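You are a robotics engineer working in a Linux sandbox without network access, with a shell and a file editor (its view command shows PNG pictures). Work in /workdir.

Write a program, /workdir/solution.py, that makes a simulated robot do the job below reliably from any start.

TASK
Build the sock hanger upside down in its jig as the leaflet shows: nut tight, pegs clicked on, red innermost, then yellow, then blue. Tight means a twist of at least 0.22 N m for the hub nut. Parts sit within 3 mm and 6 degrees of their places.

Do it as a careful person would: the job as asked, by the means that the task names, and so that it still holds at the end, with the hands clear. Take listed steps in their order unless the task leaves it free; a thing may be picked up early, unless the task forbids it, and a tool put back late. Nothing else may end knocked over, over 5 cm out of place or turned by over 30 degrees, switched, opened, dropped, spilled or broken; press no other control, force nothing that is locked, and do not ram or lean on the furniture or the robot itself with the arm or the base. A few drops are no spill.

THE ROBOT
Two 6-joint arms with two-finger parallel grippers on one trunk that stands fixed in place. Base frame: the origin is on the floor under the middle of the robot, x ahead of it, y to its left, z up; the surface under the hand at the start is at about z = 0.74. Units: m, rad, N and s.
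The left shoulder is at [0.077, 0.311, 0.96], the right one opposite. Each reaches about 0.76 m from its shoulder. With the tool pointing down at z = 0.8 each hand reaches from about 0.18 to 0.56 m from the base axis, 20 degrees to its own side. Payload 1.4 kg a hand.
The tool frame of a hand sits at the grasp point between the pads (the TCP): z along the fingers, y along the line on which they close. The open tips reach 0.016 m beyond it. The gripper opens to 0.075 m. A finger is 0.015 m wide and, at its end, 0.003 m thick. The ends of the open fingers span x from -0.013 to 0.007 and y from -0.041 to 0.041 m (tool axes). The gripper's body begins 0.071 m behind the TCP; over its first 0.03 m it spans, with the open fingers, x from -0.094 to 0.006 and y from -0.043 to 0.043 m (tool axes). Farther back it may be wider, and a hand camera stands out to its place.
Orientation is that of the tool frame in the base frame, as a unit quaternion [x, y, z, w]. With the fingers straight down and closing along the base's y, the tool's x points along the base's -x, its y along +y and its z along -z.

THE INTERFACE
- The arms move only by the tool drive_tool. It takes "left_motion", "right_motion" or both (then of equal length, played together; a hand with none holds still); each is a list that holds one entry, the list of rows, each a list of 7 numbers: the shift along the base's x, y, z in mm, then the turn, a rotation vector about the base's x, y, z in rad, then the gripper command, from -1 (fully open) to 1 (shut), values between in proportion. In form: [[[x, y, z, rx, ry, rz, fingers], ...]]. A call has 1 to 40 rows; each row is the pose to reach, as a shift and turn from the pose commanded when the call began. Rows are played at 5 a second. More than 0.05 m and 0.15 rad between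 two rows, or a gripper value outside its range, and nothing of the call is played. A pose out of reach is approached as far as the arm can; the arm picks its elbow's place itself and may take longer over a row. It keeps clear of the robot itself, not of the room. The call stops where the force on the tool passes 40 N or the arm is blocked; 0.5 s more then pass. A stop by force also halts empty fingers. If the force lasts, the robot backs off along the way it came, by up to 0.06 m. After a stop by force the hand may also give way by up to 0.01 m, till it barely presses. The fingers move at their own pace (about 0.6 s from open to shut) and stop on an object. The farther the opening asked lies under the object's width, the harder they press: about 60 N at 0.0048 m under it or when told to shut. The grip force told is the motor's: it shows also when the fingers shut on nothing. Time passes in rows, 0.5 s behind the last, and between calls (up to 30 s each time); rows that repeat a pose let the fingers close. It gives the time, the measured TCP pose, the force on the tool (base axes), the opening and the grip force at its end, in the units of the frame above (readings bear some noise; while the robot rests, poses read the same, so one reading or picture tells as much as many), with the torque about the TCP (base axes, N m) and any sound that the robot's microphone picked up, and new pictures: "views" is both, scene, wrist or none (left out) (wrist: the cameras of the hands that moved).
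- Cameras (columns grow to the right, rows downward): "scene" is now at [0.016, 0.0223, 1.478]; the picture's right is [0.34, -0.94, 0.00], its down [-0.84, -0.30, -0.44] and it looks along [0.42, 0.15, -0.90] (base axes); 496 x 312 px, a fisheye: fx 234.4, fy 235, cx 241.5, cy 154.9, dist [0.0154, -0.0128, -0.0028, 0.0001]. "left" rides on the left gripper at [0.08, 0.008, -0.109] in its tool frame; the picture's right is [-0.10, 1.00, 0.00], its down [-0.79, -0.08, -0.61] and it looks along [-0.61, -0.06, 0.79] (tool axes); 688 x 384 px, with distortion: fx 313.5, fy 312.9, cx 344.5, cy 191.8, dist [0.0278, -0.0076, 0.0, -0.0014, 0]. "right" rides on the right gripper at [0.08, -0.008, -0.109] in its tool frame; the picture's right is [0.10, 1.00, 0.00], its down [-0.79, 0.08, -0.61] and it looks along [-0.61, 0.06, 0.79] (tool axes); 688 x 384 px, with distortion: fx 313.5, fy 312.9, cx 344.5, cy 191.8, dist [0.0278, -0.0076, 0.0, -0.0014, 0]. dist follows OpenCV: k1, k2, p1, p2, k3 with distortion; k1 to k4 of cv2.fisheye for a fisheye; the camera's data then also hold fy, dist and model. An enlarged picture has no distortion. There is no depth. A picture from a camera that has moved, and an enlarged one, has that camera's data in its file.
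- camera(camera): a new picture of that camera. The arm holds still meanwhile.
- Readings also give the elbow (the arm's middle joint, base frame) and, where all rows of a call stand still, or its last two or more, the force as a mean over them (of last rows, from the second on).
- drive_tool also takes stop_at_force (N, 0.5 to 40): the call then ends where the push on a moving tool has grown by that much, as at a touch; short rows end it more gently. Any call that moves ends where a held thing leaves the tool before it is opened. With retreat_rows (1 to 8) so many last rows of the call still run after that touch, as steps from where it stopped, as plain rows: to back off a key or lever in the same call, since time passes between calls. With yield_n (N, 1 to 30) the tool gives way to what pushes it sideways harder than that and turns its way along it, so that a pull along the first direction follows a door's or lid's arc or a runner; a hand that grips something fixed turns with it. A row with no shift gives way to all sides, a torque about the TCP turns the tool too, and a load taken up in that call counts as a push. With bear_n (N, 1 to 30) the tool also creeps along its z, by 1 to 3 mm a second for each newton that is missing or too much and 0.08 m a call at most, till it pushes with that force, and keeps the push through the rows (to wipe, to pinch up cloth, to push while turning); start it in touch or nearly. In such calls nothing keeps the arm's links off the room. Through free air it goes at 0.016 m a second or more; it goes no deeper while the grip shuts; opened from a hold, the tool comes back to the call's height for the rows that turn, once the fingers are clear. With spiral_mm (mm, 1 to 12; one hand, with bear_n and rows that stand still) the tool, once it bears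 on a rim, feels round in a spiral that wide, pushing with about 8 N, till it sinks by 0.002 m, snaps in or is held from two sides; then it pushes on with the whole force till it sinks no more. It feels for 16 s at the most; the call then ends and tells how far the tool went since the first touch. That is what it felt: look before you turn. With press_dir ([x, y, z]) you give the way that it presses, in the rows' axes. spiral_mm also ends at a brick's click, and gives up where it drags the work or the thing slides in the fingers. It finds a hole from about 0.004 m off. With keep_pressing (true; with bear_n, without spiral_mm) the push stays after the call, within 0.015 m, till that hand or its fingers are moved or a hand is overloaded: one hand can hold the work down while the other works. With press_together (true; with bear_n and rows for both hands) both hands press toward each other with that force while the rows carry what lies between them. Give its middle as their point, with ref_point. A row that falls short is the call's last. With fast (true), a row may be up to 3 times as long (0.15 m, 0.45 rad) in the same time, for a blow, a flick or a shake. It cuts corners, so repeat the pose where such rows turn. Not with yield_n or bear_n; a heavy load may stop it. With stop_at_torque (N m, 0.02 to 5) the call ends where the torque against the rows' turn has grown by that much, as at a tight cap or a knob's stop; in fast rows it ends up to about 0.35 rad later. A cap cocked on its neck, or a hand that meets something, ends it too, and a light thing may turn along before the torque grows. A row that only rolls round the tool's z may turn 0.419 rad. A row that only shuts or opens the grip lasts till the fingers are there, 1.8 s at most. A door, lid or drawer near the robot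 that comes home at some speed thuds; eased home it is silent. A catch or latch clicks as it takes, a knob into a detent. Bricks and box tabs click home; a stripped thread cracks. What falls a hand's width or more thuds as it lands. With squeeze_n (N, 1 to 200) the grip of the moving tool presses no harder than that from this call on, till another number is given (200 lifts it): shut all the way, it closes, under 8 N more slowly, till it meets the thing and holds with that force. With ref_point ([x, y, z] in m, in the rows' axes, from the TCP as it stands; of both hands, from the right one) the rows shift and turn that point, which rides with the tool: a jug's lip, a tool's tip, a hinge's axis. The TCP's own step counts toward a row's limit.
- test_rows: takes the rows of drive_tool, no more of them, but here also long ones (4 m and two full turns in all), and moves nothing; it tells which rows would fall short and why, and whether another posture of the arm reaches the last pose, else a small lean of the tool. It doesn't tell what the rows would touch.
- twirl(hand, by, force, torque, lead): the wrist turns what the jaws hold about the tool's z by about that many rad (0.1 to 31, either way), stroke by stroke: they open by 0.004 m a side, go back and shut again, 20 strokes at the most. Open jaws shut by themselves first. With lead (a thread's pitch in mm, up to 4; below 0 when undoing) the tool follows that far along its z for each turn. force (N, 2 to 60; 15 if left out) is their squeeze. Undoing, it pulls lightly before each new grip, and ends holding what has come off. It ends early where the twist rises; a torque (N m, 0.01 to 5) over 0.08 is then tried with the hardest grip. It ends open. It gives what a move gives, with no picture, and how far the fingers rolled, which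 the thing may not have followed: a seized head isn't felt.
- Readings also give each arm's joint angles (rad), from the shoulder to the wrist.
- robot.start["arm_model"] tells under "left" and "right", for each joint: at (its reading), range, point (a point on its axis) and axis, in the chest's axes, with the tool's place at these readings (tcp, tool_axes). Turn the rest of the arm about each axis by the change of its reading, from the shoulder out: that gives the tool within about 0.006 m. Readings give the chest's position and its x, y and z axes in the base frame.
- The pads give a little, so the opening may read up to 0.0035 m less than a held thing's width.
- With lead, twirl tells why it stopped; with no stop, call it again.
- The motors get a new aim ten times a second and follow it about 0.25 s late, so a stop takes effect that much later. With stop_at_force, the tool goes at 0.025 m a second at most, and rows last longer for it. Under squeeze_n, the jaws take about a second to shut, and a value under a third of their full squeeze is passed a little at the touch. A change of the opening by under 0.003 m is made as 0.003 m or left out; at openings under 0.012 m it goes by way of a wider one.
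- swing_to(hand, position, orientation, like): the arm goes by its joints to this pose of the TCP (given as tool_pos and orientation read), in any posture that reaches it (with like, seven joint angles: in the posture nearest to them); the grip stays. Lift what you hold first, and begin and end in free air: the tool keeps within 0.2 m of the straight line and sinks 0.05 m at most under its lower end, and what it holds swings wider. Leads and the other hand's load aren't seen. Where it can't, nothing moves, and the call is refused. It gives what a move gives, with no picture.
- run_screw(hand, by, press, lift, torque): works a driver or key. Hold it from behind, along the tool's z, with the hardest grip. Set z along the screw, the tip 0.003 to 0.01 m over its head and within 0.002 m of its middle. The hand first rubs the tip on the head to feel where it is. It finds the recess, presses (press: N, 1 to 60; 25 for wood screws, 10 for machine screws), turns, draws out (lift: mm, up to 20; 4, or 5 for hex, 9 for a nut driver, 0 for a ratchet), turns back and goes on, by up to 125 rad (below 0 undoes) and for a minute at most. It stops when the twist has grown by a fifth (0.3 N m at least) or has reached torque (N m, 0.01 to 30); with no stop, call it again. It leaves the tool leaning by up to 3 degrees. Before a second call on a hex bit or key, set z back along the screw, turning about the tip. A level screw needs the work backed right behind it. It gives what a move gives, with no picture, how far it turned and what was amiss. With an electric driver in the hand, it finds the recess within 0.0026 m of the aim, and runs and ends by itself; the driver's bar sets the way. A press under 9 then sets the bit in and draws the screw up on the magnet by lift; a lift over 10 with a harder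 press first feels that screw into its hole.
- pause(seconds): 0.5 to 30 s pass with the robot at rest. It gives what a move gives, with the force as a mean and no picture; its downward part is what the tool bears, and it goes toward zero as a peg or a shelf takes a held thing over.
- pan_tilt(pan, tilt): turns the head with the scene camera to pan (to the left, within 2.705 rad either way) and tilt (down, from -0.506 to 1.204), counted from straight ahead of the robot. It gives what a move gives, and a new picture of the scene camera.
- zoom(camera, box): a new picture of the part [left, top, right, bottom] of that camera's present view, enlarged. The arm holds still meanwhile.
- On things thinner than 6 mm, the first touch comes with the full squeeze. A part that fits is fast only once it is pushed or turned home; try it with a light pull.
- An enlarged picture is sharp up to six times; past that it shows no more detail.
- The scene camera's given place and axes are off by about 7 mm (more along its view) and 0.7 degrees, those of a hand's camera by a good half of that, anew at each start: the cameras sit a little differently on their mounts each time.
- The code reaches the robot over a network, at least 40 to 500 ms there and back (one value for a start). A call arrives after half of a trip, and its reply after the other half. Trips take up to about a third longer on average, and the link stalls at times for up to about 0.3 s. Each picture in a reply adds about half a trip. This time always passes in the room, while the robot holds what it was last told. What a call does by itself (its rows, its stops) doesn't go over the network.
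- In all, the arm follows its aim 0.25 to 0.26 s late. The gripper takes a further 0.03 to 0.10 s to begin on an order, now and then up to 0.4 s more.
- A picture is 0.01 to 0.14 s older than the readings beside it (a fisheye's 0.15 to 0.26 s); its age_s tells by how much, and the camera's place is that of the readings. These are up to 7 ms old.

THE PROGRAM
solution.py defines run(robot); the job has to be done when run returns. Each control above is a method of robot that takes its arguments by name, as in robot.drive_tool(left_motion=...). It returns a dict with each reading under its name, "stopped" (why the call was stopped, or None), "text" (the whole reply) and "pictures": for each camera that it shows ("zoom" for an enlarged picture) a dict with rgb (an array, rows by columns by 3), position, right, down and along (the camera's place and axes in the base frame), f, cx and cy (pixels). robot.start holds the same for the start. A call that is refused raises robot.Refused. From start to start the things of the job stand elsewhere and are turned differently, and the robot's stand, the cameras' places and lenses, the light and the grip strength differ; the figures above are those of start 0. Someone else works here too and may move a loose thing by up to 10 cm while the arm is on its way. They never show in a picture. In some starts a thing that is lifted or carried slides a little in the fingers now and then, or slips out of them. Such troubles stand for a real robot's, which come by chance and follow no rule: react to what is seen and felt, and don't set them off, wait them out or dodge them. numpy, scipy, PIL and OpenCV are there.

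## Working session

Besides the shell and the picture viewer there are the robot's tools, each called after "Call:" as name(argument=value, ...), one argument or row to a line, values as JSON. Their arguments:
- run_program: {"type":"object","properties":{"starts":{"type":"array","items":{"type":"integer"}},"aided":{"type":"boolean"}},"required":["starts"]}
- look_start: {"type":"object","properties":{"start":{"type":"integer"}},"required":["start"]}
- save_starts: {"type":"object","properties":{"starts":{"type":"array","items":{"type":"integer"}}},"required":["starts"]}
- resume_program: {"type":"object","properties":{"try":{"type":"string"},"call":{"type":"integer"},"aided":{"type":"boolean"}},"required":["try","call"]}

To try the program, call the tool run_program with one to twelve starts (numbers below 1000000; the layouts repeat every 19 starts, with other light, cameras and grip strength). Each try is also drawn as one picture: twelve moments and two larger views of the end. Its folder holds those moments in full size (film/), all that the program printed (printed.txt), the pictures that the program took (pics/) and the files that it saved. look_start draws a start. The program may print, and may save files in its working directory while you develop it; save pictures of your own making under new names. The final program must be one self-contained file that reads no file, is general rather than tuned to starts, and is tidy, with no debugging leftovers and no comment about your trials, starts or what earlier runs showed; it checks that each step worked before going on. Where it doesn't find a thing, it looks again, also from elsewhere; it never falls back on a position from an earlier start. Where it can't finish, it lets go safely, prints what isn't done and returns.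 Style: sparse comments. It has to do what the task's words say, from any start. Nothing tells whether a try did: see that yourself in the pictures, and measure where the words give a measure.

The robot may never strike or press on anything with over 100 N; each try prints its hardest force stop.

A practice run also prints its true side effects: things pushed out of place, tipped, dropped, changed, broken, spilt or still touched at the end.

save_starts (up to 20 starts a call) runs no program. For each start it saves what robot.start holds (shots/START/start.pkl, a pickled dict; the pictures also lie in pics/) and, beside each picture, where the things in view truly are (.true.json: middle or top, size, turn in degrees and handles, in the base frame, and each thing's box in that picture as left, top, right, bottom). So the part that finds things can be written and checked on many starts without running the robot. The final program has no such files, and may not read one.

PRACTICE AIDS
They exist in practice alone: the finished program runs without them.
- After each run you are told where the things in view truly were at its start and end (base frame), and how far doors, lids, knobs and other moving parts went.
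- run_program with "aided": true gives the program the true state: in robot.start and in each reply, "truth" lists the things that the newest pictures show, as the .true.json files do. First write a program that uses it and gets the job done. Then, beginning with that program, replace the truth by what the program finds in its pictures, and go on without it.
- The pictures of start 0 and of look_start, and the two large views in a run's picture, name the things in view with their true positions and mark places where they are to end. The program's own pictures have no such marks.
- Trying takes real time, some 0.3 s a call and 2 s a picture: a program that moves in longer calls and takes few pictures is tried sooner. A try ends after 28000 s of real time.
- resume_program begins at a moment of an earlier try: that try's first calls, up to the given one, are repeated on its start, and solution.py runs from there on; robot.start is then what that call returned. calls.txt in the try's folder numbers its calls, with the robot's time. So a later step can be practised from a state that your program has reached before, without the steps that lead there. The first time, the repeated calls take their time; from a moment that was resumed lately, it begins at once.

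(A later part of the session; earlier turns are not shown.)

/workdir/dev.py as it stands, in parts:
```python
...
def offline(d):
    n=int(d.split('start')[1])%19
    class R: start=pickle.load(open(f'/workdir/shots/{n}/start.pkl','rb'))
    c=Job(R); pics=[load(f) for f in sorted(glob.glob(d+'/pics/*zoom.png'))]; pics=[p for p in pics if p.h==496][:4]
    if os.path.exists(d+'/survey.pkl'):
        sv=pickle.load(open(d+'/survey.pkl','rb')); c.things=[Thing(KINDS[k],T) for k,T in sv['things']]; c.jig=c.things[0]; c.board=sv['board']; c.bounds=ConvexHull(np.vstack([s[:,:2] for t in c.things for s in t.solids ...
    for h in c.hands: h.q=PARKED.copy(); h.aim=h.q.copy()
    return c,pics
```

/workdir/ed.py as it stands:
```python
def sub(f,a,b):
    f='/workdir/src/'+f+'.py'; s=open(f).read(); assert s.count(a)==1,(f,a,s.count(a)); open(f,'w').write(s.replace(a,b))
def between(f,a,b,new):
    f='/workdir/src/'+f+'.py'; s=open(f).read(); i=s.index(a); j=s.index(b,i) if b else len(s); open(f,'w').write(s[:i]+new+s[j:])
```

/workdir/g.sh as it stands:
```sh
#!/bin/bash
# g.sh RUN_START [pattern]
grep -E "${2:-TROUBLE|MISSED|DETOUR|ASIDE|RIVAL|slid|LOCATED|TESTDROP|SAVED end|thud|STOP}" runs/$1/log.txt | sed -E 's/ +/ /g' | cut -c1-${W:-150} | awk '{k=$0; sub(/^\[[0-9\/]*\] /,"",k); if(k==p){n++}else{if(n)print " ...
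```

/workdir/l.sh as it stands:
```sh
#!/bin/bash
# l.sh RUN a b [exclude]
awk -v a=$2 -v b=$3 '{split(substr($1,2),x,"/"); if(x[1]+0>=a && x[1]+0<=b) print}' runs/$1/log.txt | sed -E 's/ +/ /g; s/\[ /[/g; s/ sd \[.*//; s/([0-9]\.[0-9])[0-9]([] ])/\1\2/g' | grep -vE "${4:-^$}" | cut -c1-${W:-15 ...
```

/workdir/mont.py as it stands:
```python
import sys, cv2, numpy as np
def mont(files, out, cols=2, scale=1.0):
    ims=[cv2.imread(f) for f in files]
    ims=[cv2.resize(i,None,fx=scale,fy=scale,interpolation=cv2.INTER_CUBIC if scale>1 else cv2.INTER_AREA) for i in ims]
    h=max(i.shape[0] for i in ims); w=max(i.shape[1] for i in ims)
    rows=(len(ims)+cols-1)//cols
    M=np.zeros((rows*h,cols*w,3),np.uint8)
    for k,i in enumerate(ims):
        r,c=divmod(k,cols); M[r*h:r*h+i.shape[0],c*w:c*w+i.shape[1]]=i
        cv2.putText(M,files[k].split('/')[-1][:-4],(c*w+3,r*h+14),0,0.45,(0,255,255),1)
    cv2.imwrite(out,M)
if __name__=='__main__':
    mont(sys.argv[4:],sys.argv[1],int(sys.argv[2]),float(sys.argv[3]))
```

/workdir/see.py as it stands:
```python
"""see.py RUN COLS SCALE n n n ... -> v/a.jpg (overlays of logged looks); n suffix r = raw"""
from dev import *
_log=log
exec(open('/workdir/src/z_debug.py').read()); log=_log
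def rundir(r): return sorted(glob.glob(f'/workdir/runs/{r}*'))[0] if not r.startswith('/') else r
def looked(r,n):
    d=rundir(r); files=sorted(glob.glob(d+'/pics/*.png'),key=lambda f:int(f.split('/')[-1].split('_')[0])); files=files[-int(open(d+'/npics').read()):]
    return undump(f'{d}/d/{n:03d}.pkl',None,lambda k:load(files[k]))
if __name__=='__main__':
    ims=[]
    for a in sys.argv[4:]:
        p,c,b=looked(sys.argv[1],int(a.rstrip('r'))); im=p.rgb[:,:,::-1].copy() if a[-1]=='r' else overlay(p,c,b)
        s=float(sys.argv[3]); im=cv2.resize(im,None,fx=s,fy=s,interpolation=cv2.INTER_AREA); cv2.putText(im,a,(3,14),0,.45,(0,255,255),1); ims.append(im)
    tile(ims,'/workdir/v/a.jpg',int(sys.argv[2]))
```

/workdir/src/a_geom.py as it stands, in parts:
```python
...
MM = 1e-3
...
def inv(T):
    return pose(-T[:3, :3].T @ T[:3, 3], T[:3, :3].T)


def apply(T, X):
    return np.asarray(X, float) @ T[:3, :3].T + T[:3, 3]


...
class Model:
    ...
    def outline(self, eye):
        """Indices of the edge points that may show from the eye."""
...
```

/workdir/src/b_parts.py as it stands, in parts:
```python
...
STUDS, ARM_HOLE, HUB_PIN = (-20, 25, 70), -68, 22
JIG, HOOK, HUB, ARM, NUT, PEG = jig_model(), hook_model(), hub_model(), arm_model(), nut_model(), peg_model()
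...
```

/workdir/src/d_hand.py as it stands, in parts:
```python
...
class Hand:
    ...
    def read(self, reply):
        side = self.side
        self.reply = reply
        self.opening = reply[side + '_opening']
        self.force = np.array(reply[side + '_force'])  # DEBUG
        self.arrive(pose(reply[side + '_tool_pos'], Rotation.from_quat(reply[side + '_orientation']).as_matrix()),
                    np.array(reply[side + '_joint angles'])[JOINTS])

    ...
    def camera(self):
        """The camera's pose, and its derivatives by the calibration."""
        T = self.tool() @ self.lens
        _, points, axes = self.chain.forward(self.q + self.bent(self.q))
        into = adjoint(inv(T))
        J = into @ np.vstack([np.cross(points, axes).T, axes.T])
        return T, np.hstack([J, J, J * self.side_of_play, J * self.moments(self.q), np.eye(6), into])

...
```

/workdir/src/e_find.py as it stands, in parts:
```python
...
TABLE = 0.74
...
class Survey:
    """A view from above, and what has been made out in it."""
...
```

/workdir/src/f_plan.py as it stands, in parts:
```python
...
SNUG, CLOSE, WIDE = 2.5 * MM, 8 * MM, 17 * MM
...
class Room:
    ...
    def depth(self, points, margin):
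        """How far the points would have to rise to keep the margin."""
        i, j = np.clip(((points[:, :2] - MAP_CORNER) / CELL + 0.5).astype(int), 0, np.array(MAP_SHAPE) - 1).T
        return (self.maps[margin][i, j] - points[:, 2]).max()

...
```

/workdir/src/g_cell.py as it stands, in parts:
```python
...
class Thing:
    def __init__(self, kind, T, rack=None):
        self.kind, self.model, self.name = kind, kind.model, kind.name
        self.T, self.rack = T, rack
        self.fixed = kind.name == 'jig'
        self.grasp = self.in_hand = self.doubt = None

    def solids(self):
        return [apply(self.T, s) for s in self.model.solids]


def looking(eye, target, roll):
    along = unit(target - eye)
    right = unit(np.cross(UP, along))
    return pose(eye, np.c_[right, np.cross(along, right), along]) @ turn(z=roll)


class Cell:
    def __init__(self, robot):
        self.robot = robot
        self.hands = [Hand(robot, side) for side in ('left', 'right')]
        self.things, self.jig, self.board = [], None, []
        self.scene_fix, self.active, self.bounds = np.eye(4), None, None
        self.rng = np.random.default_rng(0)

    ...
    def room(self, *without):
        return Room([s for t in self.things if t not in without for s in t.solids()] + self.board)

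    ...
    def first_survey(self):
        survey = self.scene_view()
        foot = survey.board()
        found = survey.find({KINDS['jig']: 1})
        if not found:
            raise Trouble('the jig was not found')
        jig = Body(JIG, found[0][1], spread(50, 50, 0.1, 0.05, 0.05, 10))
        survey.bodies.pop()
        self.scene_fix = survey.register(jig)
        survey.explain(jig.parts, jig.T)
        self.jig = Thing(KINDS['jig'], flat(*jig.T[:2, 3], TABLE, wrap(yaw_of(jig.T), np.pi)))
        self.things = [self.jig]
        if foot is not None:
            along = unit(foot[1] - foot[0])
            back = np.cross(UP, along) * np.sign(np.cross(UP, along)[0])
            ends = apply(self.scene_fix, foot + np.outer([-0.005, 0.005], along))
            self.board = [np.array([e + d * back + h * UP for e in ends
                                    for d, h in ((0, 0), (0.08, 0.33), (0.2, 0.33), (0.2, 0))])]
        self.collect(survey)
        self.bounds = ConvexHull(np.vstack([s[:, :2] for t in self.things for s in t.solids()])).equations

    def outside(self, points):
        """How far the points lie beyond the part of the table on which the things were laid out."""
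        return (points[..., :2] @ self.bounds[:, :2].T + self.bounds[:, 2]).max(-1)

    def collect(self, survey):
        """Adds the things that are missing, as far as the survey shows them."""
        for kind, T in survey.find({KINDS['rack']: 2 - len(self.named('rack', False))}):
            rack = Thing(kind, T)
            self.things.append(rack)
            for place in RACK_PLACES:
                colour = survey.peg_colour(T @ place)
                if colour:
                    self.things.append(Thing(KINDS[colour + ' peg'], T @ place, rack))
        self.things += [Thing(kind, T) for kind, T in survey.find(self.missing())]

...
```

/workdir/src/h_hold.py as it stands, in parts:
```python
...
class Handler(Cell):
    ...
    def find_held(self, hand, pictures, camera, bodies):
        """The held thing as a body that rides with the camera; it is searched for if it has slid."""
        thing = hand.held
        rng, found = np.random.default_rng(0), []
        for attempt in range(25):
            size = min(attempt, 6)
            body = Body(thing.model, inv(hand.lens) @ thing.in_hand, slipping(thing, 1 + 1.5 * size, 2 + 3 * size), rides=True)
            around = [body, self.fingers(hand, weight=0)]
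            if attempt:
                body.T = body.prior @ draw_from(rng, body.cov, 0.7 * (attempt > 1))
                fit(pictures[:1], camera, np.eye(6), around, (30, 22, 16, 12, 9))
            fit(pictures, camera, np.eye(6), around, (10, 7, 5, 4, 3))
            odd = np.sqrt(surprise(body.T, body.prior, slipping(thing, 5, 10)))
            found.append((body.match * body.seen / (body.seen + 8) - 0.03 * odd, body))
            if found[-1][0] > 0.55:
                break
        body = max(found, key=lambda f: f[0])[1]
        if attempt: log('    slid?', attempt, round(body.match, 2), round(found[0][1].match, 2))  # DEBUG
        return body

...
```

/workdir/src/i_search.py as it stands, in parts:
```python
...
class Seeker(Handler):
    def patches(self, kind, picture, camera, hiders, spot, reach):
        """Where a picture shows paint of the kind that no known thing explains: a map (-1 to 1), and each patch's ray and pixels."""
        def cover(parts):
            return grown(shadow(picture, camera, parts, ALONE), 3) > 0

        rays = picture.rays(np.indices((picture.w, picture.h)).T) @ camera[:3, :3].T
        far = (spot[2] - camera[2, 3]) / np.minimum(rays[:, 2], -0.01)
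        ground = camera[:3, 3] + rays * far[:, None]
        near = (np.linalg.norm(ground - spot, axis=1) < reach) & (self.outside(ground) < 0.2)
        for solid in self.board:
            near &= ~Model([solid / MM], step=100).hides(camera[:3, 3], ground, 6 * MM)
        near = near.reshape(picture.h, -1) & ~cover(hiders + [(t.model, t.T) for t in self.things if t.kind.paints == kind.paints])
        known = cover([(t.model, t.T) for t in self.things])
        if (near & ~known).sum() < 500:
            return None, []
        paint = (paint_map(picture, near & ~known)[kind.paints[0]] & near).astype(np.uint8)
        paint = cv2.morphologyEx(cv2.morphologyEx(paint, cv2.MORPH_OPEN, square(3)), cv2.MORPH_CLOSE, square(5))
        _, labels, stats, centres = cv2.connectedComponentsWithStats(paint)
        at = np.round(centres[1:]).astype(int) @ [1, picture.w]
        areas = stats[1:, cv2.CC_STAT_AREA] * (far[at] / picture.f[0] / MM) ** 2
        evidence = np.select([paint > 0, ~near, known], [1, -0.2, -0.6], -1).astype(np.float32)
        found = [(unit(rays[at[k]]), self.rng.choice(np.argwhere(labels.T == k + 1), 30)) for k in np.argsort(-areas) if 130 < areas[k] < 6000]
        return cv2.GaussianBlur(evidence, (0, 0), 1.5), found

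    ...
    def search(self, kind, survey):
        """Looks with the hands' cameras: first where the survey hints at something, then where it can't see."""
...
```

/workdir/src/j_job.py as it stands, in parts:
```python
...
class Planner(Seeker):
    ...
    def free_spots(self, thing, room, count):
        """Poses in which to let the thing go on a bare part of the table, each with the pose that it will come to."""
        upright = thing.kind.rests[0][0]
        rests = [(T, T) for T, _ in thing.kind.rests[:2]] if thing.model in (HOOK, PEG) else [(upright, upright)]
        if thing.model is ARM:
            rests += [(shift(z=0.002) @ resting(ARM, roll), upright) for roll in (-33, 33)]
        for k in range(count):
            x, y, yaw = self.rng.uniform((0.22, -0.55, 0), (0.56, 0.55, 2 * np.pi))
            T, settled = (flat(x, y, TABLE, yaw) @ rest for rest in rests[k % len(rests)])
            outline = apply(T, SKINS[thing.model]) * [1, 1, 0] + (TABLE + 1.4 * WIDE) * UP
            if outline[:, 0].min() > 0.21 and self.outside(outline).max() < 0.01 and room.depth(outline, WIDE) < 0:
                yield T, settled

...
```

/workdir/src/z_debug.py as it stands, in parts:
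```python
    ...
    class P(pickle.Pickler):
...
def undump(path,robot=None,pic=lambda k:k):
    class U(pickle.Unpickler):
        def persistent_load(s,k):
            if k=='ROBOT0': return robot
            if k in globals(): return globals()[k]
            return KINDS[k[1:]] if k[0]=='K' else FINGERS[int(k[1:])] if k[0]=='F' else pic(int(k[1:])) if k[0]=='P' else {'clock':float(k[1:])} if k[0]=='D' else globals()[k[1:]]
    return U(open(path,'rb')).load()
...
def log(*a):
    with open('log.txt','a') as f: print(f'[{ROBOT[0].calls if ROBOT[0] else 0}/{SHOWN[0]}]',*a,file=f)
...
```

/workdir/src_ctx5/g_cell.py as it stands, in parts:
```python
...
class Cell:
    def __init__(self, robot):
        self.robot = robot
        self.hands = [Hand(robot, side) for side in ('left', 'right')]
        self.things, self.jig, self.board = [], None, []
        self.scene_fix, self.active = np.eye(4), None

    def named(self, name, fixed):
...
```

View /workdir/v/a.jpg

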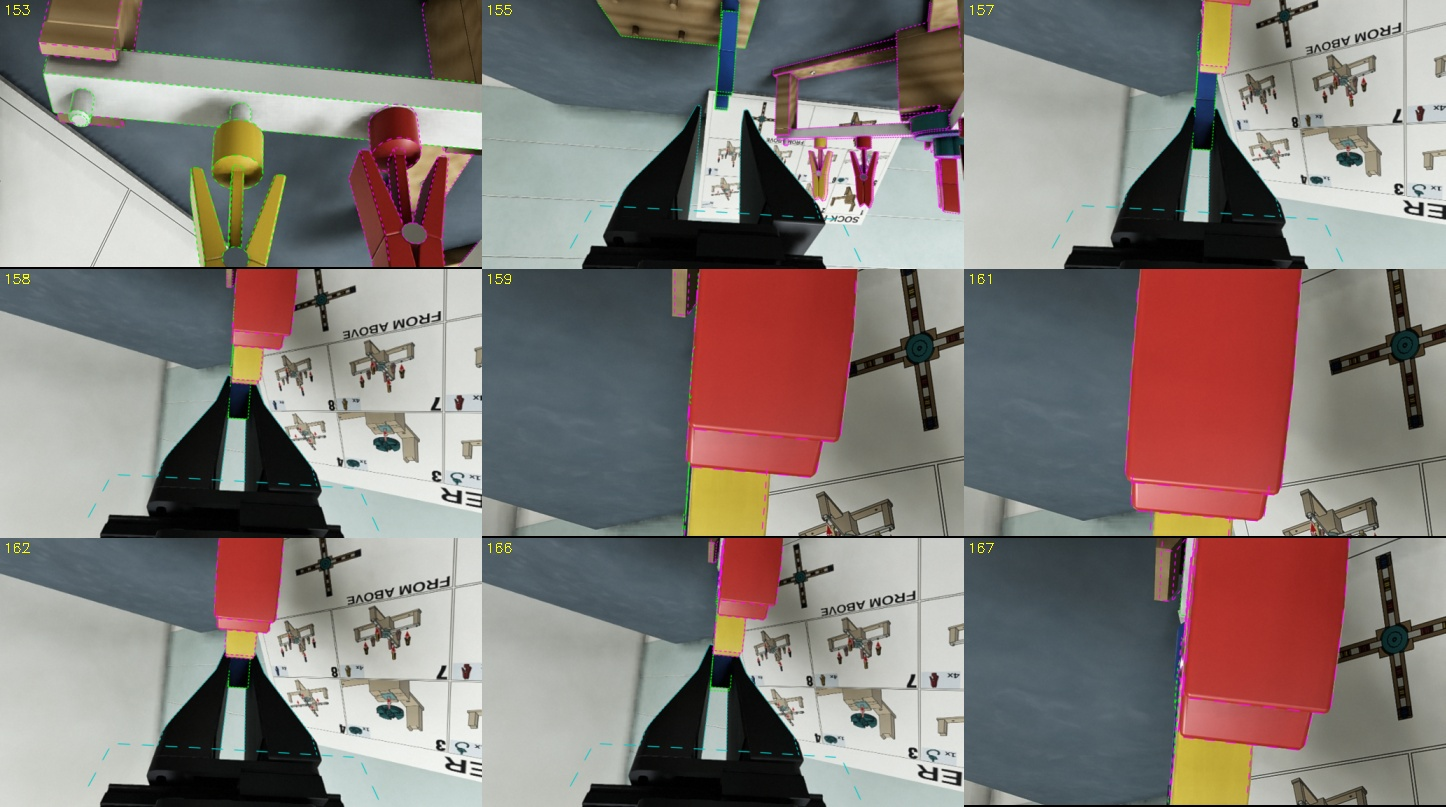

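```bash
cd /workdir; cat > slides.py <<'E'
import re,glob,sys,numpy as np
for d in sorted(sum([glob.glob(f'runs/{r}_*') for r in sys.argv[1:]],[])):
    L=open(d+'/log.txt').read().split('\n'); F=[float(re.findall(r'\] ([\d.]+)',l)[-1]) for l in L if 'fingers [' in l]
    if min(F,default=0)<.7: continue
    for i,l in enumerate(L):
        m=re.search(r'(MOUNT|DETOUR) (.*?) (left|right)',l)
        if m: name=m[2]+' '+l.split()[-1]; n=0; miss=0
        if 'MISSED' in l: miss+=1
        m=re.search(r'held \[(.*?)\]',l)
        if m:
            v=np.array(m[1].split(),float); n+=1
            if np.linalg.norm(v[:3])>4 or np.linalg.norm(v[3:5])>5: print(d[5:],l.split()[0],name,'look',n,'miss',miss,v.round(1),re.findall(r'(\d\.\d\d/\d+)',L[i-1])[-1],L[i-2].split('slid?')[-1] if 'slid' in L[i-2] else '')
E
python3 slides.py 027 028 030 | sed -E 's/ +/ /g'; ./l.sh 030_start4 808 842 "look|held"; python3 see.py 030_start4 2 .8 195 196 199 200
```

```text
028_start19 [649/156] yellow peg 15 look 3 miss 1 [-0.2 -4.8 0.7 -6.1 0.1 0.2] 0.79/308 
028_start22 [1762/256] arm 38 look 2 miss 0 [ 6.8 -0.1 -1.9 -0.1 -1.1 -0.2] 0.71/156 1 0.71 0.45
030_start2 [576/139] red peg 45 look 1 miss 0 [-0.2 -0.7 -4.1 0. -0.1 0.1] 0.69/55 2 0.72 0.52
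030_start2 [754/178] blue peg 23 look 2 miss 0 [ 0.4 5.7 0.8 5.4 -0.1 -0.3] 0.75/362 
030_start22 [273/79] nut 30 look 1 miss 0 [ 0.5 -10.1 10.2 -0.6 -0.3 -0. ] 0.78/255 17 0.78 0.2
030_start34 [50/17] hook 52 look 1 miss 0 [ 0.9 -1.4 3.7 -0.9 -0.6 -0.5] 0.63/171 1 0.65 0.58
030_start34 [608/146] yellow peg 38 look 2 miss 0 [-0.2 -2.1 -1.4 -1. 7.3 0. ] 0.62/96 24 0.5 0.34
030_start34 [694/165] blue peg 45 look 5 miss 1 [ 4.7 0.7 0.4 0.4 -3.7 0.1] 0.86/268 
030_start34 [700/167] blue peg 45 look 6 miss 1 [ 13.6 0.8 2.2 0.5 -10.8 -0. ] 0.72/90 24 0.5 0.41
[809/196] down [0.4 0.0 -1.6 0.1 -0.0 0.2]
[812/197] at grasp [0.2 0.6 -0.2 -0.3 -0.4 0.3] 2
[813/197] gripped 13.7 [-0.2 -0. 0.3 0. 0.5 -0. ]
[816/197] CREPT [0.5 -0.1 0.3 -0.0 0.0 -0.0]
[818/198] aim [5.7 -0.1 11.7 -0.5 -0.4 0.1] -> [-0.2 0.2 0.7 -0.1 0.0 -0.1] 0
[823/200] aim [-0.3 1.9 2.6 0.0 -0.0 -0.4] -> [0.0 -0.2 -0.5 0.3 -0.5 -0.2 ] 3
[824/200] sunk [0.0 -0.1 7.4 0.4 -1.3 -0.2] [-5.5 3.8 2.6]
[825/200] pressed 7 [0.2 -0.0 6.5 0.0 0.2 0.4] [5.2 -4.1 7.5]
[826/200] pressed 14 [0.9 -0.2 4.6 -0.0 0.1 -0.6] [1. -1. 21.3]
[827/200] pressed 21 [3.6 0.4 -0.0 0.0 -0.5 -0.0] [1.5 -0.6 26.7]
[828/200] pressed 27 [3.8 0.6 -0.7 0.0 -0.6 -0.0] [0. 0.1 26.2]
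[829/200] pressed 33 [4.4 0.5 -1.8 0.1 -0.8 -0.0] [0.1 1.1 32.6]
[829/200] MISSED
[834/202] aim [6.6 -0.9 13.8 -1.1 -0.0 0.3] -> [-0.4 0.3 0.7 -0.3 0.1 -0.2] 0
[837/204] aim [-0.7 0.9 3.0 -1.1 0.1 -0.1] -> [-0.2 -0.0 1.1 -0. 0. -0.5] 1
[838/204] sunk [0.1 0.2 7.6 0.3 -0.9 -0.6] [-5.3 4.1 2.3]
[839/204] pressed 7 [0.4 -0.0 7.1 -0.0 0.2 0.1] [6.1 -3.3 9.6]
[840/204] pressed 14 [1.1 0.1 5.1 -0.0 -0.0 0.0] [1.3 0.4 22.7]
[841/204] pressed 21 [3.7 1.0 1.6 0.0 -0.6 0.0] [0.6 0. 27.3]
[842/204] pressed 27 [4.6 1.1 -0.7 0.0 -1.0 -0.0] [1.6 -0.5 33. ]
[842/204] MISSED
```

View /workdir/v/a.jpg

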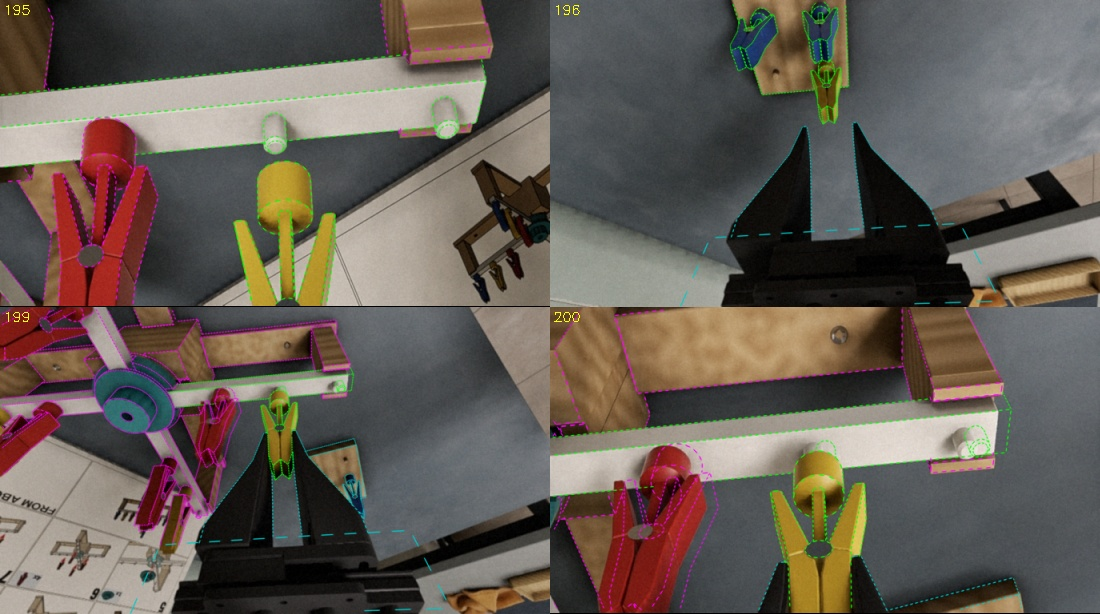

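```bash
cd /workdir; cat > drift.py <<'E'
from see import *
np.set_printoptions(precision=1)
for r in sys.argv[2:]:
  d=rundir(r); last=None
  for f in sorted(glob.glob(d+'/state_[0-9]*.pkl'),key=lambda f:int(f.split('_')[-1][:-4]))[int(sys.argv[1]):]:
    j=undump(f); J=inv(j.jig.T)
    v=np.concatenate([[]]+[apply(J@t.T,[ARM_HOLE*MM*(t.model is ARM),0,.03*(t.model is HOOK)])[:2]/MM for t in j.things if t.fixed and t.model in(HOOK,HUB,ARM)])
    if last is None or len(v)!=len(last) or np.abs(v-last).max(initial=0)>.5: print(r,f.split('_')[-1][:-4],v); last=v
E
python3 drift.py 0 030_start4; python3 drift.py -1 030_start{1,2,22,24,34,18,0} 028_start{19,26,27,39}; W=170 ./g.sh 030_start4 "PLACED|MOUNT (h|a|r)"
```

```text
030_start4 36 []
030_start4 68 [-0.9 -0.4]
030_start4 94 [-0.5 -0.3 -1.1 -1. ]
030_start4 121 [-0.5 -0.3 -0.6 -0.9 21.2 -1.5]
030_start4 146 [-0.5 -0.3 -0.4 -0.7 21.2 -1.5  0.8 21.9]
030_start4 185 [ -0.5  -0.3  -0.4  -0.7  21.2  -1.5   0.8  21.9  -1.2 -22.3]
030_start4 209 [ -0.5  -0.3  -0.7  -1.2  21.2  -1.5   0.8  21.9  -1.2 -22.3 -24.2  -1.4]
030_start4 487 [ -0.5  -0.8  -0.7  -1.2  21.2  -1.5   2.7  21.7  -1.2 -22.3 -24.2  -1.4]
030_start4 507 [ -0.5  -0.8  -0.7  -1.2  21.2  -1.5   2.7  21.7   1.1 -22.5 -24.2  -1.4]
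030_start4 590 [ -0.5  -0.8  -0.7  -1.2  21.2  -1.5   2.7  21.7   1.1 -22.5 -24.2   0.3]
030_start4 726 [ -0.5  -0.8  -0.7  -1.2  23.8  -1.6   2.7  21.7   1.1 -22.5 -24.2   0.3]
030_start4 900 [ -0.5  -0.8  -0.7  -1.2  23.6  -1.2   2.8  22.    1.1 -23.  -24.8   0.5]
030_start1 914 [ -1.2  -1.3  -1.7  -1.1  21.4  -0.9  -1.8 -22.6  -0.4  22.4 -24.4   0.6]
030_start2 843 [ -2.   -0.5  -2.1  -0.8  -0.2  22.8 -24.1   1.3  -2.4 -22.7  21.1  -0.7]
030_start22 717 [ -1.4   0.3  -0.9   0.3   0.8  21.8  -0.5 -22.6 -22.7   1.1  23.4  -0.2]
030_start24 619 [ -0.4  -0.5  -0.2  -0.3   0.2  22.5  -1.3 -22.1  20.8  -0.6 -22.7   1.8]
030_start34 914 [ -0.8  -0.9  -0.8  -1.4 -22.    1.   -0.6 -22.3  21.5  -1.4  -0.2  21.4]
030_start18 351 [ -1.3  -0.3  -1.   -1.4  -1.3 -24.   -0.5  20.8 -24.2  -2.2]
030_start0 363 [  0.3   0.8  -2.3  -0.4  22.1   1.2  -2.7 -22.1 -24.9  -0.2]
028_start19 782 [ -0.2   0.7   0.1   0.4   0.2  20.6 -22.8   1.   21.3  -0.5  -1.8 -22.9]
028_start26 599 [  0.4  -1.   -0.   -1.   23.   -0.9   1.3  22.9  -0.1 -21.8 -22.4   0.3]
028_start27 736 [ -1.3   1.2  -1.2   0.7   0.7  23.2  21.6   0.6 -23.3   1.8  -1.2 -21.9]
028_start39 698 [ -1.9  -0.4  -1.4   1.5  22.2  -0.3  -1.  -22.2   0.5  22.7 -23.2   1.3]
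[36/12] MOUNT hook left from [312.97 210.2 ] to [469.3 9.39] costs 2.0 0.5 at [ 3.97 -6.87 27.09] tilt 52
[68/21] PLACED hook [ 1.07 0.2 1.27 0.18 -0.02 0.36] 0.66 202 TRUE [0.475, 0.01, 0.803] yaw 139.0 tilt 0 mine [468.2 10. 804.2]
[68/21] MOUNT hub right from [ 497.47 -111.25] to [468.35 9.69] costs 0.5 0.2 at [-3.11 3.11 20.62] tilt 23
[94/30] PLACED hub [-0.7 0.58 -0.2 0.14 0.07 0.17] 0.81 854 TRUE [0.474, 0.01, 0.83] yaw 139.0 tilt 0 mine [467.8 9.3 830.3]
[94/30] MOUNT arm right from [ 552.36 -417.1 ] to [536.67 -48.64] costs 0.9 0.4 at [-17.91 0. 18.31] tilt 38
[121/38] PLACED arm [ 0.2 -0.69 -0.56 0.11 -0.07 -0.04] 0.83 308 TRUE [0.542, -0.049, 0.837] yaw -40.0 tilt 0 mine [536.8 -49.6 836.9]
[121/38] MOUNT arm right from [ 425.82 -362.97] to [526.84 77.44] costs 0.5 0.2 at [-44.5 0. 19.26] tilt 30
[146/46] PLACED arm [ 0.74 -0.26 -0.17 0.02 0.21 0.19] 0.82 298 TRUE [0.536, 0.079, 0.837] yaw 49.0 tilt 0 mine [528. 77.6 837.3]
[146/46] MOUNT arm left from [326.79 407.27] to [410.04 -59.38] costs 1.8 1.3 at [37.09 0. 18.31] tilt 38
[185/58] PLACED arm [-0.02 -0.47 -0.81 -0.89 -1.13 -0.09] 0.67 314 TRUE [0.415, -0.059, 0.837] yaw -130.0 tilt 0 mine [409.9 -59. 836.7]
[185/58] MOUNT arm left from [374.36 510.53] to [400.49 67.93] costs 0.2 0.2 at [-34.64 0. 20.56] tilt 15
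[209/66] PLACED arm [ 1.34 0.83 -0.16 0.28 0.32 -0.03] 0.73 303 TRUE [0.406, 0.069, 0.837] yaw 139.0 tilt 0 mine [398.5 68.3 837.3]
[370/89] PLACED nut [-1.82 1.29 -0.03 0.09 -0.05 -1.73] 0.76 413 TRUE [0.477, 0.009, 0.849] yaw 116.0 tilt 0 mine [470.6 8.4 849. ]
[370/89] MOUNT red peg right from [ 601.45 -287.7 ] to [423.01 -43.52] costs 0.9 0.2 at [-3.06 0. 63.39] tilt 23
[394/95] MOUNT red peg right from [ 599.62 -298.29] to [423.01 -43.52] costs 1.0 0.1 at [-4. 0. 62.93] tilt 30
[416/101] MOUNT red peg right from [ 589.69 -305.99] to [423.01 -43.52] costs 1.0 0.2 at [-2.07 0. 63.73] tilt 15
[440/107] MOUNT red peg right from [ 561.35 -239.5 ] to [413.64 55.31] costs 0.7 0.2 at [-0. 3.06 62.39] tilt 23
[466/113] MOUNT red peg left from [468.29 249.49] to [515.02 62.22] costs 0.6 0.2 at [-0. 3.06 62.39] tilt 23
[487/118] MOUNT red peg left from [507.6 328.5] to [423.01 -43.52] costs 0.6 0.2 at [-0. 3.06 62.39] tilt 23
[528/128] MOUNT red peg left from [288.91 178.31] to [413.64 55.31] costs 3.6 0.7 at [ 0. -12.31 61.91] tilt 52
[559/138] MOUNT red peg left from [263.7 99.86] to [413.64 55.31] costs 3.2 0.5 at [ 0. -11.19 63.19] tilt 45
[703/173] MOUNT red peg right from [ 434.38 -401.36] to [521.14 -36.44] costs 3.8 0.1 at [-0. 13.26 60.5 ] tilt 60
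[897/216] PLACED yellow peg [-0.23 0.18 -0.24 0.33 0.42 -1.34] 0.13 339 TRUE [0.424, 0.054, 0.876] yaw -41.0 tilt 0 mine [379.2 85.4 876.1]
[900/218] PLACED yellow peg [ 0.21 0.53 -1.88 -3.52 2.12 3.24] 0.51 246 TRUE [0.424, 0.054, 0.876] yaw -41.0 tilt 0 mine [376.3 84.1 874.4]
```

```bash
cd /workdir; W=110 ./g.sh 030_start18 "sighting|LOCATED|MOUNT" | head -42 | sed 's/sighting arm//' | paste -s | cut -c1-2500; python3 see.py 030_start18 4 .55 15r 17r 23r 25r 27r 29r 149r 151r 153r 155r 31r 33r; ls runs/030_start18/survey*
```

```text
[49/14]  [196.35 447.94 746.85] 1	[53/16]  [196.35 447.94 746.85] 0	[56/18]  [196.35 447.94 746.85] 2	[56/18] LOCATED arm 0.32 [135.02 504.08 771.79] up [-0.21 0.65 0.73] rest False [0.32 0.31 0.26 0.25 0.25 0.25	[61/20]  [ 170. -420. 740.] 4	[64/22]  [ 170. -420. 740.] 6	[67/24]  [ 150.82 -434.96 748.43] 3	[70/26]  [ 150.82 -434.96 748.43] 5	[70/26] LOCATED arm -0.33 [ 51.33 -420.48 760.92] up [ 0.01 -0.99 0.14] rest False [-0.33 -0.33 -0.34 -0.34 -0	[74/28]  [ 170. -140. 740.] 4	[77/30]  [ 170. -140. 740.] 5	[85/32]  [170. 140. 740.] 7	[92/34]  [130.75 -33.63 748.66] 3	[96/36]  [130.75 -33.63 748.66] 2	[96/36] LOCATED arm 0.37 [152.42 13. 778.95] up [0.3 0.95 0. ] rest False [0.37 0.36 0.36 0.36 0.36 0.34 0.33 	[103/38]  [170. 140. 740.] 5	[107/40]  [154.13 70.56 747.83] 1	[111/42]  [154.13 70.56 747.83] 3	[111/42] LOCATED arm 0.34 [276.46 132.69 941.57] up [0.84 0.43 0.34] rest False [0.34 0.34 0.34 0.32 0.31 0.3 	[116/44]  [170. 420. 740.] 0	[119/46]  [170. 420. 740.] 1	[124/48]  [ 480. -420. 740.] 1	[127/50]  [ 385.06 -250.99 802.87] 0	[131/52]  [ 385.06 -250.99 802.87] 3	[134/54]  [ 385.06 -250.99 802.87] 1	[134/54] LOCATED arm 0.05 [ 372.18 -243.43 839.09] up [ 0.57 0.82 -0.08] rest False [0.12 0.08 0.06 0.06 0.05 	[138/56]  [ 480.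 -420. 740.] 2	[142/58]  [ 435.13 -261.12 748.21] 2	[146/60]  [ 435.13 -261.12 748.21] 1	[146/60] LOCATED arm 0.14 [ 434.81 -220.74 814.49] up [-0.41 0.72 0.56] rest False [0.14 0.12 0.11 0.1 0.1 0.1	[149/62]  [ 480. -140. 740.] 0	[152/64]  [ 480. -140. 740.] 4	[155/66]  [ 388.04 -142.07 747.35] 0	[158/68]  [ 388.04 -142.07 747.35] 1	[163/70]  [ 388.04 -142.07 747.35] 0	   x1	[169/74]  [480. 140. 740.] 3	[172/76]  [578.46 294.22 760.59] 0	   x1	[180/80]  [578.46 294.22 760.59] 1	[183/82]  [578.46 294.22 760.59] 0	[187/84]  [480. 140. 740.] 3
runs/030_start18/survey_357.jpg
runs/030_start18/survey_45.jpg
```

View /workdir/v/a.jpg

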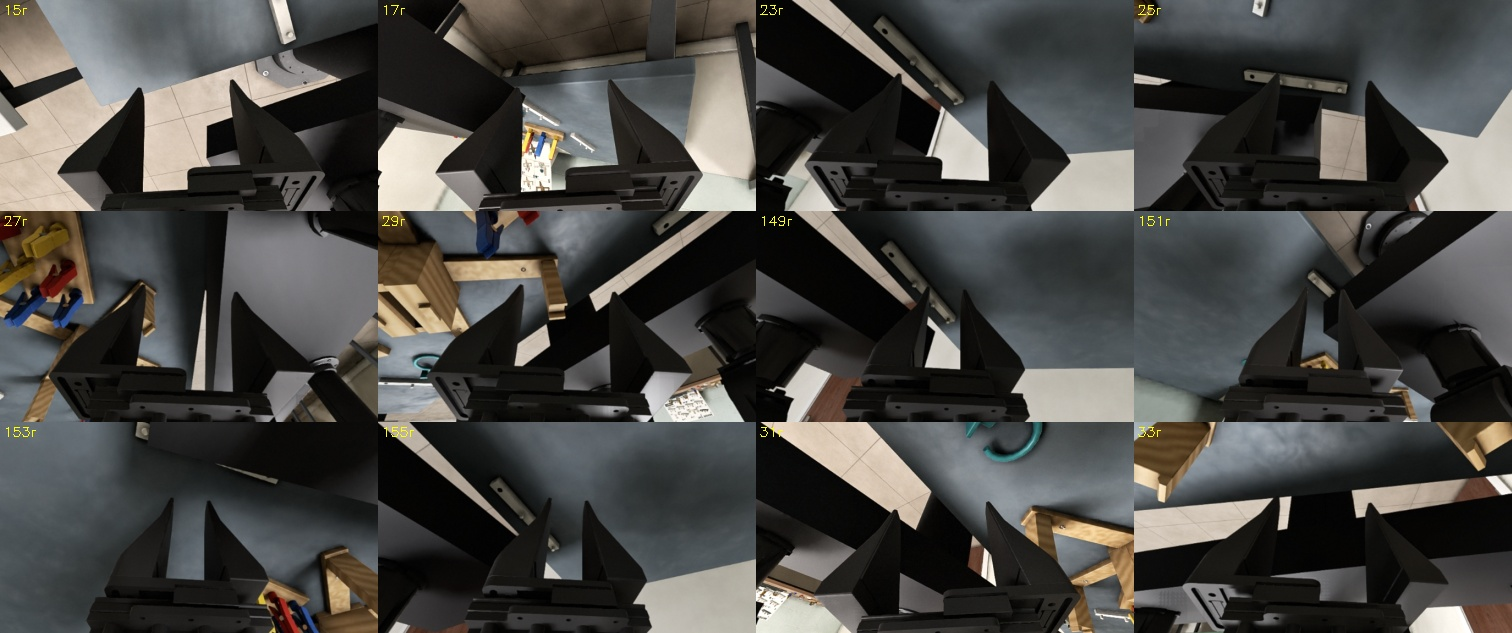

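```bash
cd /workdir; sed -n '/^class Survey/,/def register/p' src/e_find.py | head -100; grep -n "^REGION\|^PAINTS" -A1 src/e_find.py; python3 mont.py v/a.jpg 2 .5 runs/030_start18/survey_45.jpg runs/030_start0/survey_2*.jpg $(ls runs/030_start34/survey_8*.jpg | head -1) >/dev/null; python3 - <<'E'
import cv2,glob
fs=['runs/030_start18/survey_45.jpg',sorted(glob.glob('runs/030_start0/survey_3*'))[0],sorted(glob.glob('runs/030_start34/survey_8*'))[0],sorted(glob.glob('runs/030_start17/survey_4*'))[0]]
import numpy as np
I=[cv2.resize(cv2.imread(f),None,fx=.55,fy=.55,interpolation=cv2.INTER_AREA) for f in fs]
cv2.imwrite('v/a.jpg',np.vstack([np.hstack(I[:2]),np.hstack(I[2:])]))
E
```

```text
class Survey:
    """A view from above, and what has been made out in it."""

    def __init__(self, pictures, camera):
        self.view = view = from_above(pictures, camera)
        self.camera = view.told
        self.masks = paint_map(view, view.middle)
        self.bare = largest(cv2.morphologyEx(self.masks['table'].astype(np.uint8), cv2.MORPH_OPEN, square(5)))
        self.top = filled(self.bare | self.masks['table'] & view.middle)
        self.taken = ~view.covered
        self.bodies = []
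        self.explain([(LEDGE, ALONE)], ALONE)

    def register(self, jig):
6:REGION = 0.10, 0.90, -0.85, 0.85
7:PAINTS = {'table': (0, 0), 'wood': (0.28, 0.42), 'yellow': (0.2, 1.15), 'red': (1.25, 0.15), 'blue': (-0.35, -0.45),
8-          'teal': (-0.45, 0.04)}
```

View /workdir/v/a.jpg

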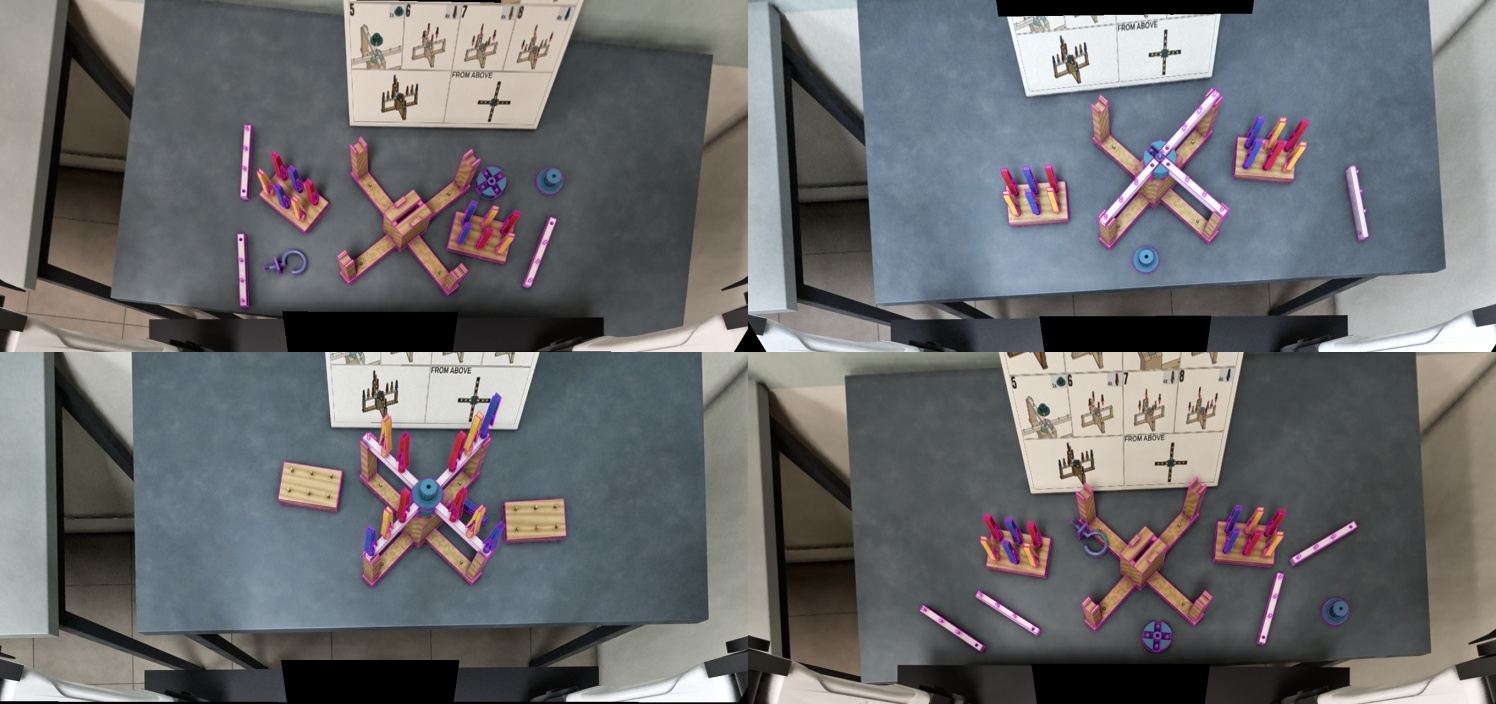

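```bash
cd /workdir; cp -r src src_ctx7a; cat > /tmp/e.py <<'E'
from ed import *
import re,glob
for f in glob.glob('src/*.py'):
    s=open(f).read(); s=re.sub(r'\.rack\b','.stand',s); open(f,'w').write(s)
sub('g_cell',"T, rack=None):","T, stand=None):")
sub('g_cell',"self.stand = T, rack","self.stand = T, stand")
# table outline
sub('g_cell',"self.scene_fix, self.active, self.bounds = np.eye(4), None, None","self.scene_fix, self.active = np.eye(4), None\n        self.table = self.laid_out = None")
between('g_cell',"        self.bounds = ConvexHull","    def collect",'''        self.table = survey.outline()
        self.laid_out = np.vstack([s for t in self.things for s in t.solids()])

''')
sub('g_cell',"def looking(eye",'''def outside(region, points):
    """How far the points lie beyond the outline of a region, seen from above."""
    sides = ConvexHull(region[:, :2]).equations
    return (points[:, :2] @ sides[:, :2].T + sides[:, 2]).max(1)


def looking(eye''')
sub('e_find',"    def register(self, jig):",'''    def outline(self):
        """The corners of the table."""
        rays = self.view.rays(cv2.boxPoints(cv2.minAreaRect(cv2.findNonZero(self.top)))) @ self.camera[:3, :3].T
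        return self.camera[:3, 3] + rays * (TABLE - self.camera[2, 3]) / rays[:, 2:]

    def register(self, jig):''')
sub('i_search',"(self.outside(ground) < 0.2)","(outside(self.table, ground) < 0)")
sub('j_job',"""            if outline[:, 0].min() > 0.21 and self.outside(outline).max() < 0.01 and room.depth(outline, WIDE) < 0:
""","""            if outline[:, 0].min() > 0.21 and room.depth(outline, WIDE) < 0 \\
                    and outside(self.laid_out, outline).max() < 0.04 and outside(self.table, outline).max() < -0.04:
""")
# held
sub('h_hold',"""            found.append((body.match * body.seen / (body.seen + 8) - 0.03 * odd, body))
            if found[-1][0] > 0.55:
                break
        body = max(found, key=lambda f: f[0])[1]
""","""            score = body.match * body.seen / (body.seen + 8) - 0.03 * odd
            found.append((score + 0.25 * (attempt == 0), body))
            if score > 0.55:
                break
        else:
            body = max(found, key=lambda f: f[0])[1]
""")
E
python3 - < /tmp/e.py; sed -i "s/c.bounds=ConvexHull(np.vstack(\[s\[:,:2\] for t in c.things for s in t.solids()\])).equations/c.laid_out=np.vstack([s for t in c.things for s in t.solids()]); c.table=np.vstack([c.laid_out+[x,y,0] for x in(-.03,.2) for y in(-.1,.1)])/" dev.py
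cat > tab.py <<'E'
from see import *
import dev
dev.log=lambda *a:0
def first(d):
    c,pics=offline(d); c.scene_view=lambda:Survey(pics,c.scene_fix@pics[0].told); c.first_survey(); return c
if __name__=='__main__':
  for d in sys.argv[1:]:
    c=first(d); P=c.table[:,:2]; P=P[np.lexsort((P[:,1],P[:,0]>.5))]; print(d,(P/MM).astype(int).tolist(),int(np.linalg.norm(P[0]-P[1])/MM),'margin',int(-outside(c.table,c.laid_out).max()/MM),len(c.things),flush=True)
E
ls -d runs/030_start{0,1,2,4,17,18,21,22,24,32,33,34} runs/028_start{26,27} runs/027_start{14,16} | xargs -P2 -n8 python3 tab.py
```

```text
Traceback (most recent call last):
  File "/workdir/tab.py", line 8, in <module>
    c=first(d); P=c.table[:,:2]; P=P[np.lexsort((P[:,1],P[:,0]>.5))]; print(d,(P/MM).astype(int).tolist(),int(np.linalg.norm(P[0]-P[1])/MM),'margin',int(-outside(c.table,c.laid_out).max()/MM),len(c.things),flush=True)
  File "/workdir/tab.py", line 5, in first
    c,pics=offline(d); c.scene_view=lambda:Survey(pics,c.scene_fix@pics[0].told); c.first_survey(); return c
                                                                                  ~~~~~~~~~~~~~~^^
  File "/workdir/src/g_cell.py", line 75, in first_survey
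    self.table = survey.outline()
                 ~~~~~~~~~~~~~~^^
TypeError: Survey.outline() missing 2 required positional arguments: 'kind' and 'T'
Traceback (most recent call last):
  File "/workdir/tab.py", line 8, in <module>
    c=first(d); P=c.table[:,:2]; P=P[np.lexsort((P[:,1],P[:,0]>.5))]; print(d,(P/MM).astype(int).tolist(),int(np.linalg.norm(P[0]-P[1])/MM),'margin',int(-outside(c.table,c.laid_out).max()/MM),len(c.things),flush=True)
  File "/workdir/tab.py", line 5, in first
    c,pics=offline(d); c.scene_view=lambda:Survey(pics,c.scene_fix@pics[0].told); c.first_survey(); return c
                                                                                  ~~~~~~~~~~~~~~^^
  File "/workdir/src/g_cell.py", line 75, in first_survey
    self.table = survey.outline()
                 ~~~~~~~~~~~~~~^^
TypeError: Survey.outline() missing 2 required positional arguments: 'kind' and 'T'
```

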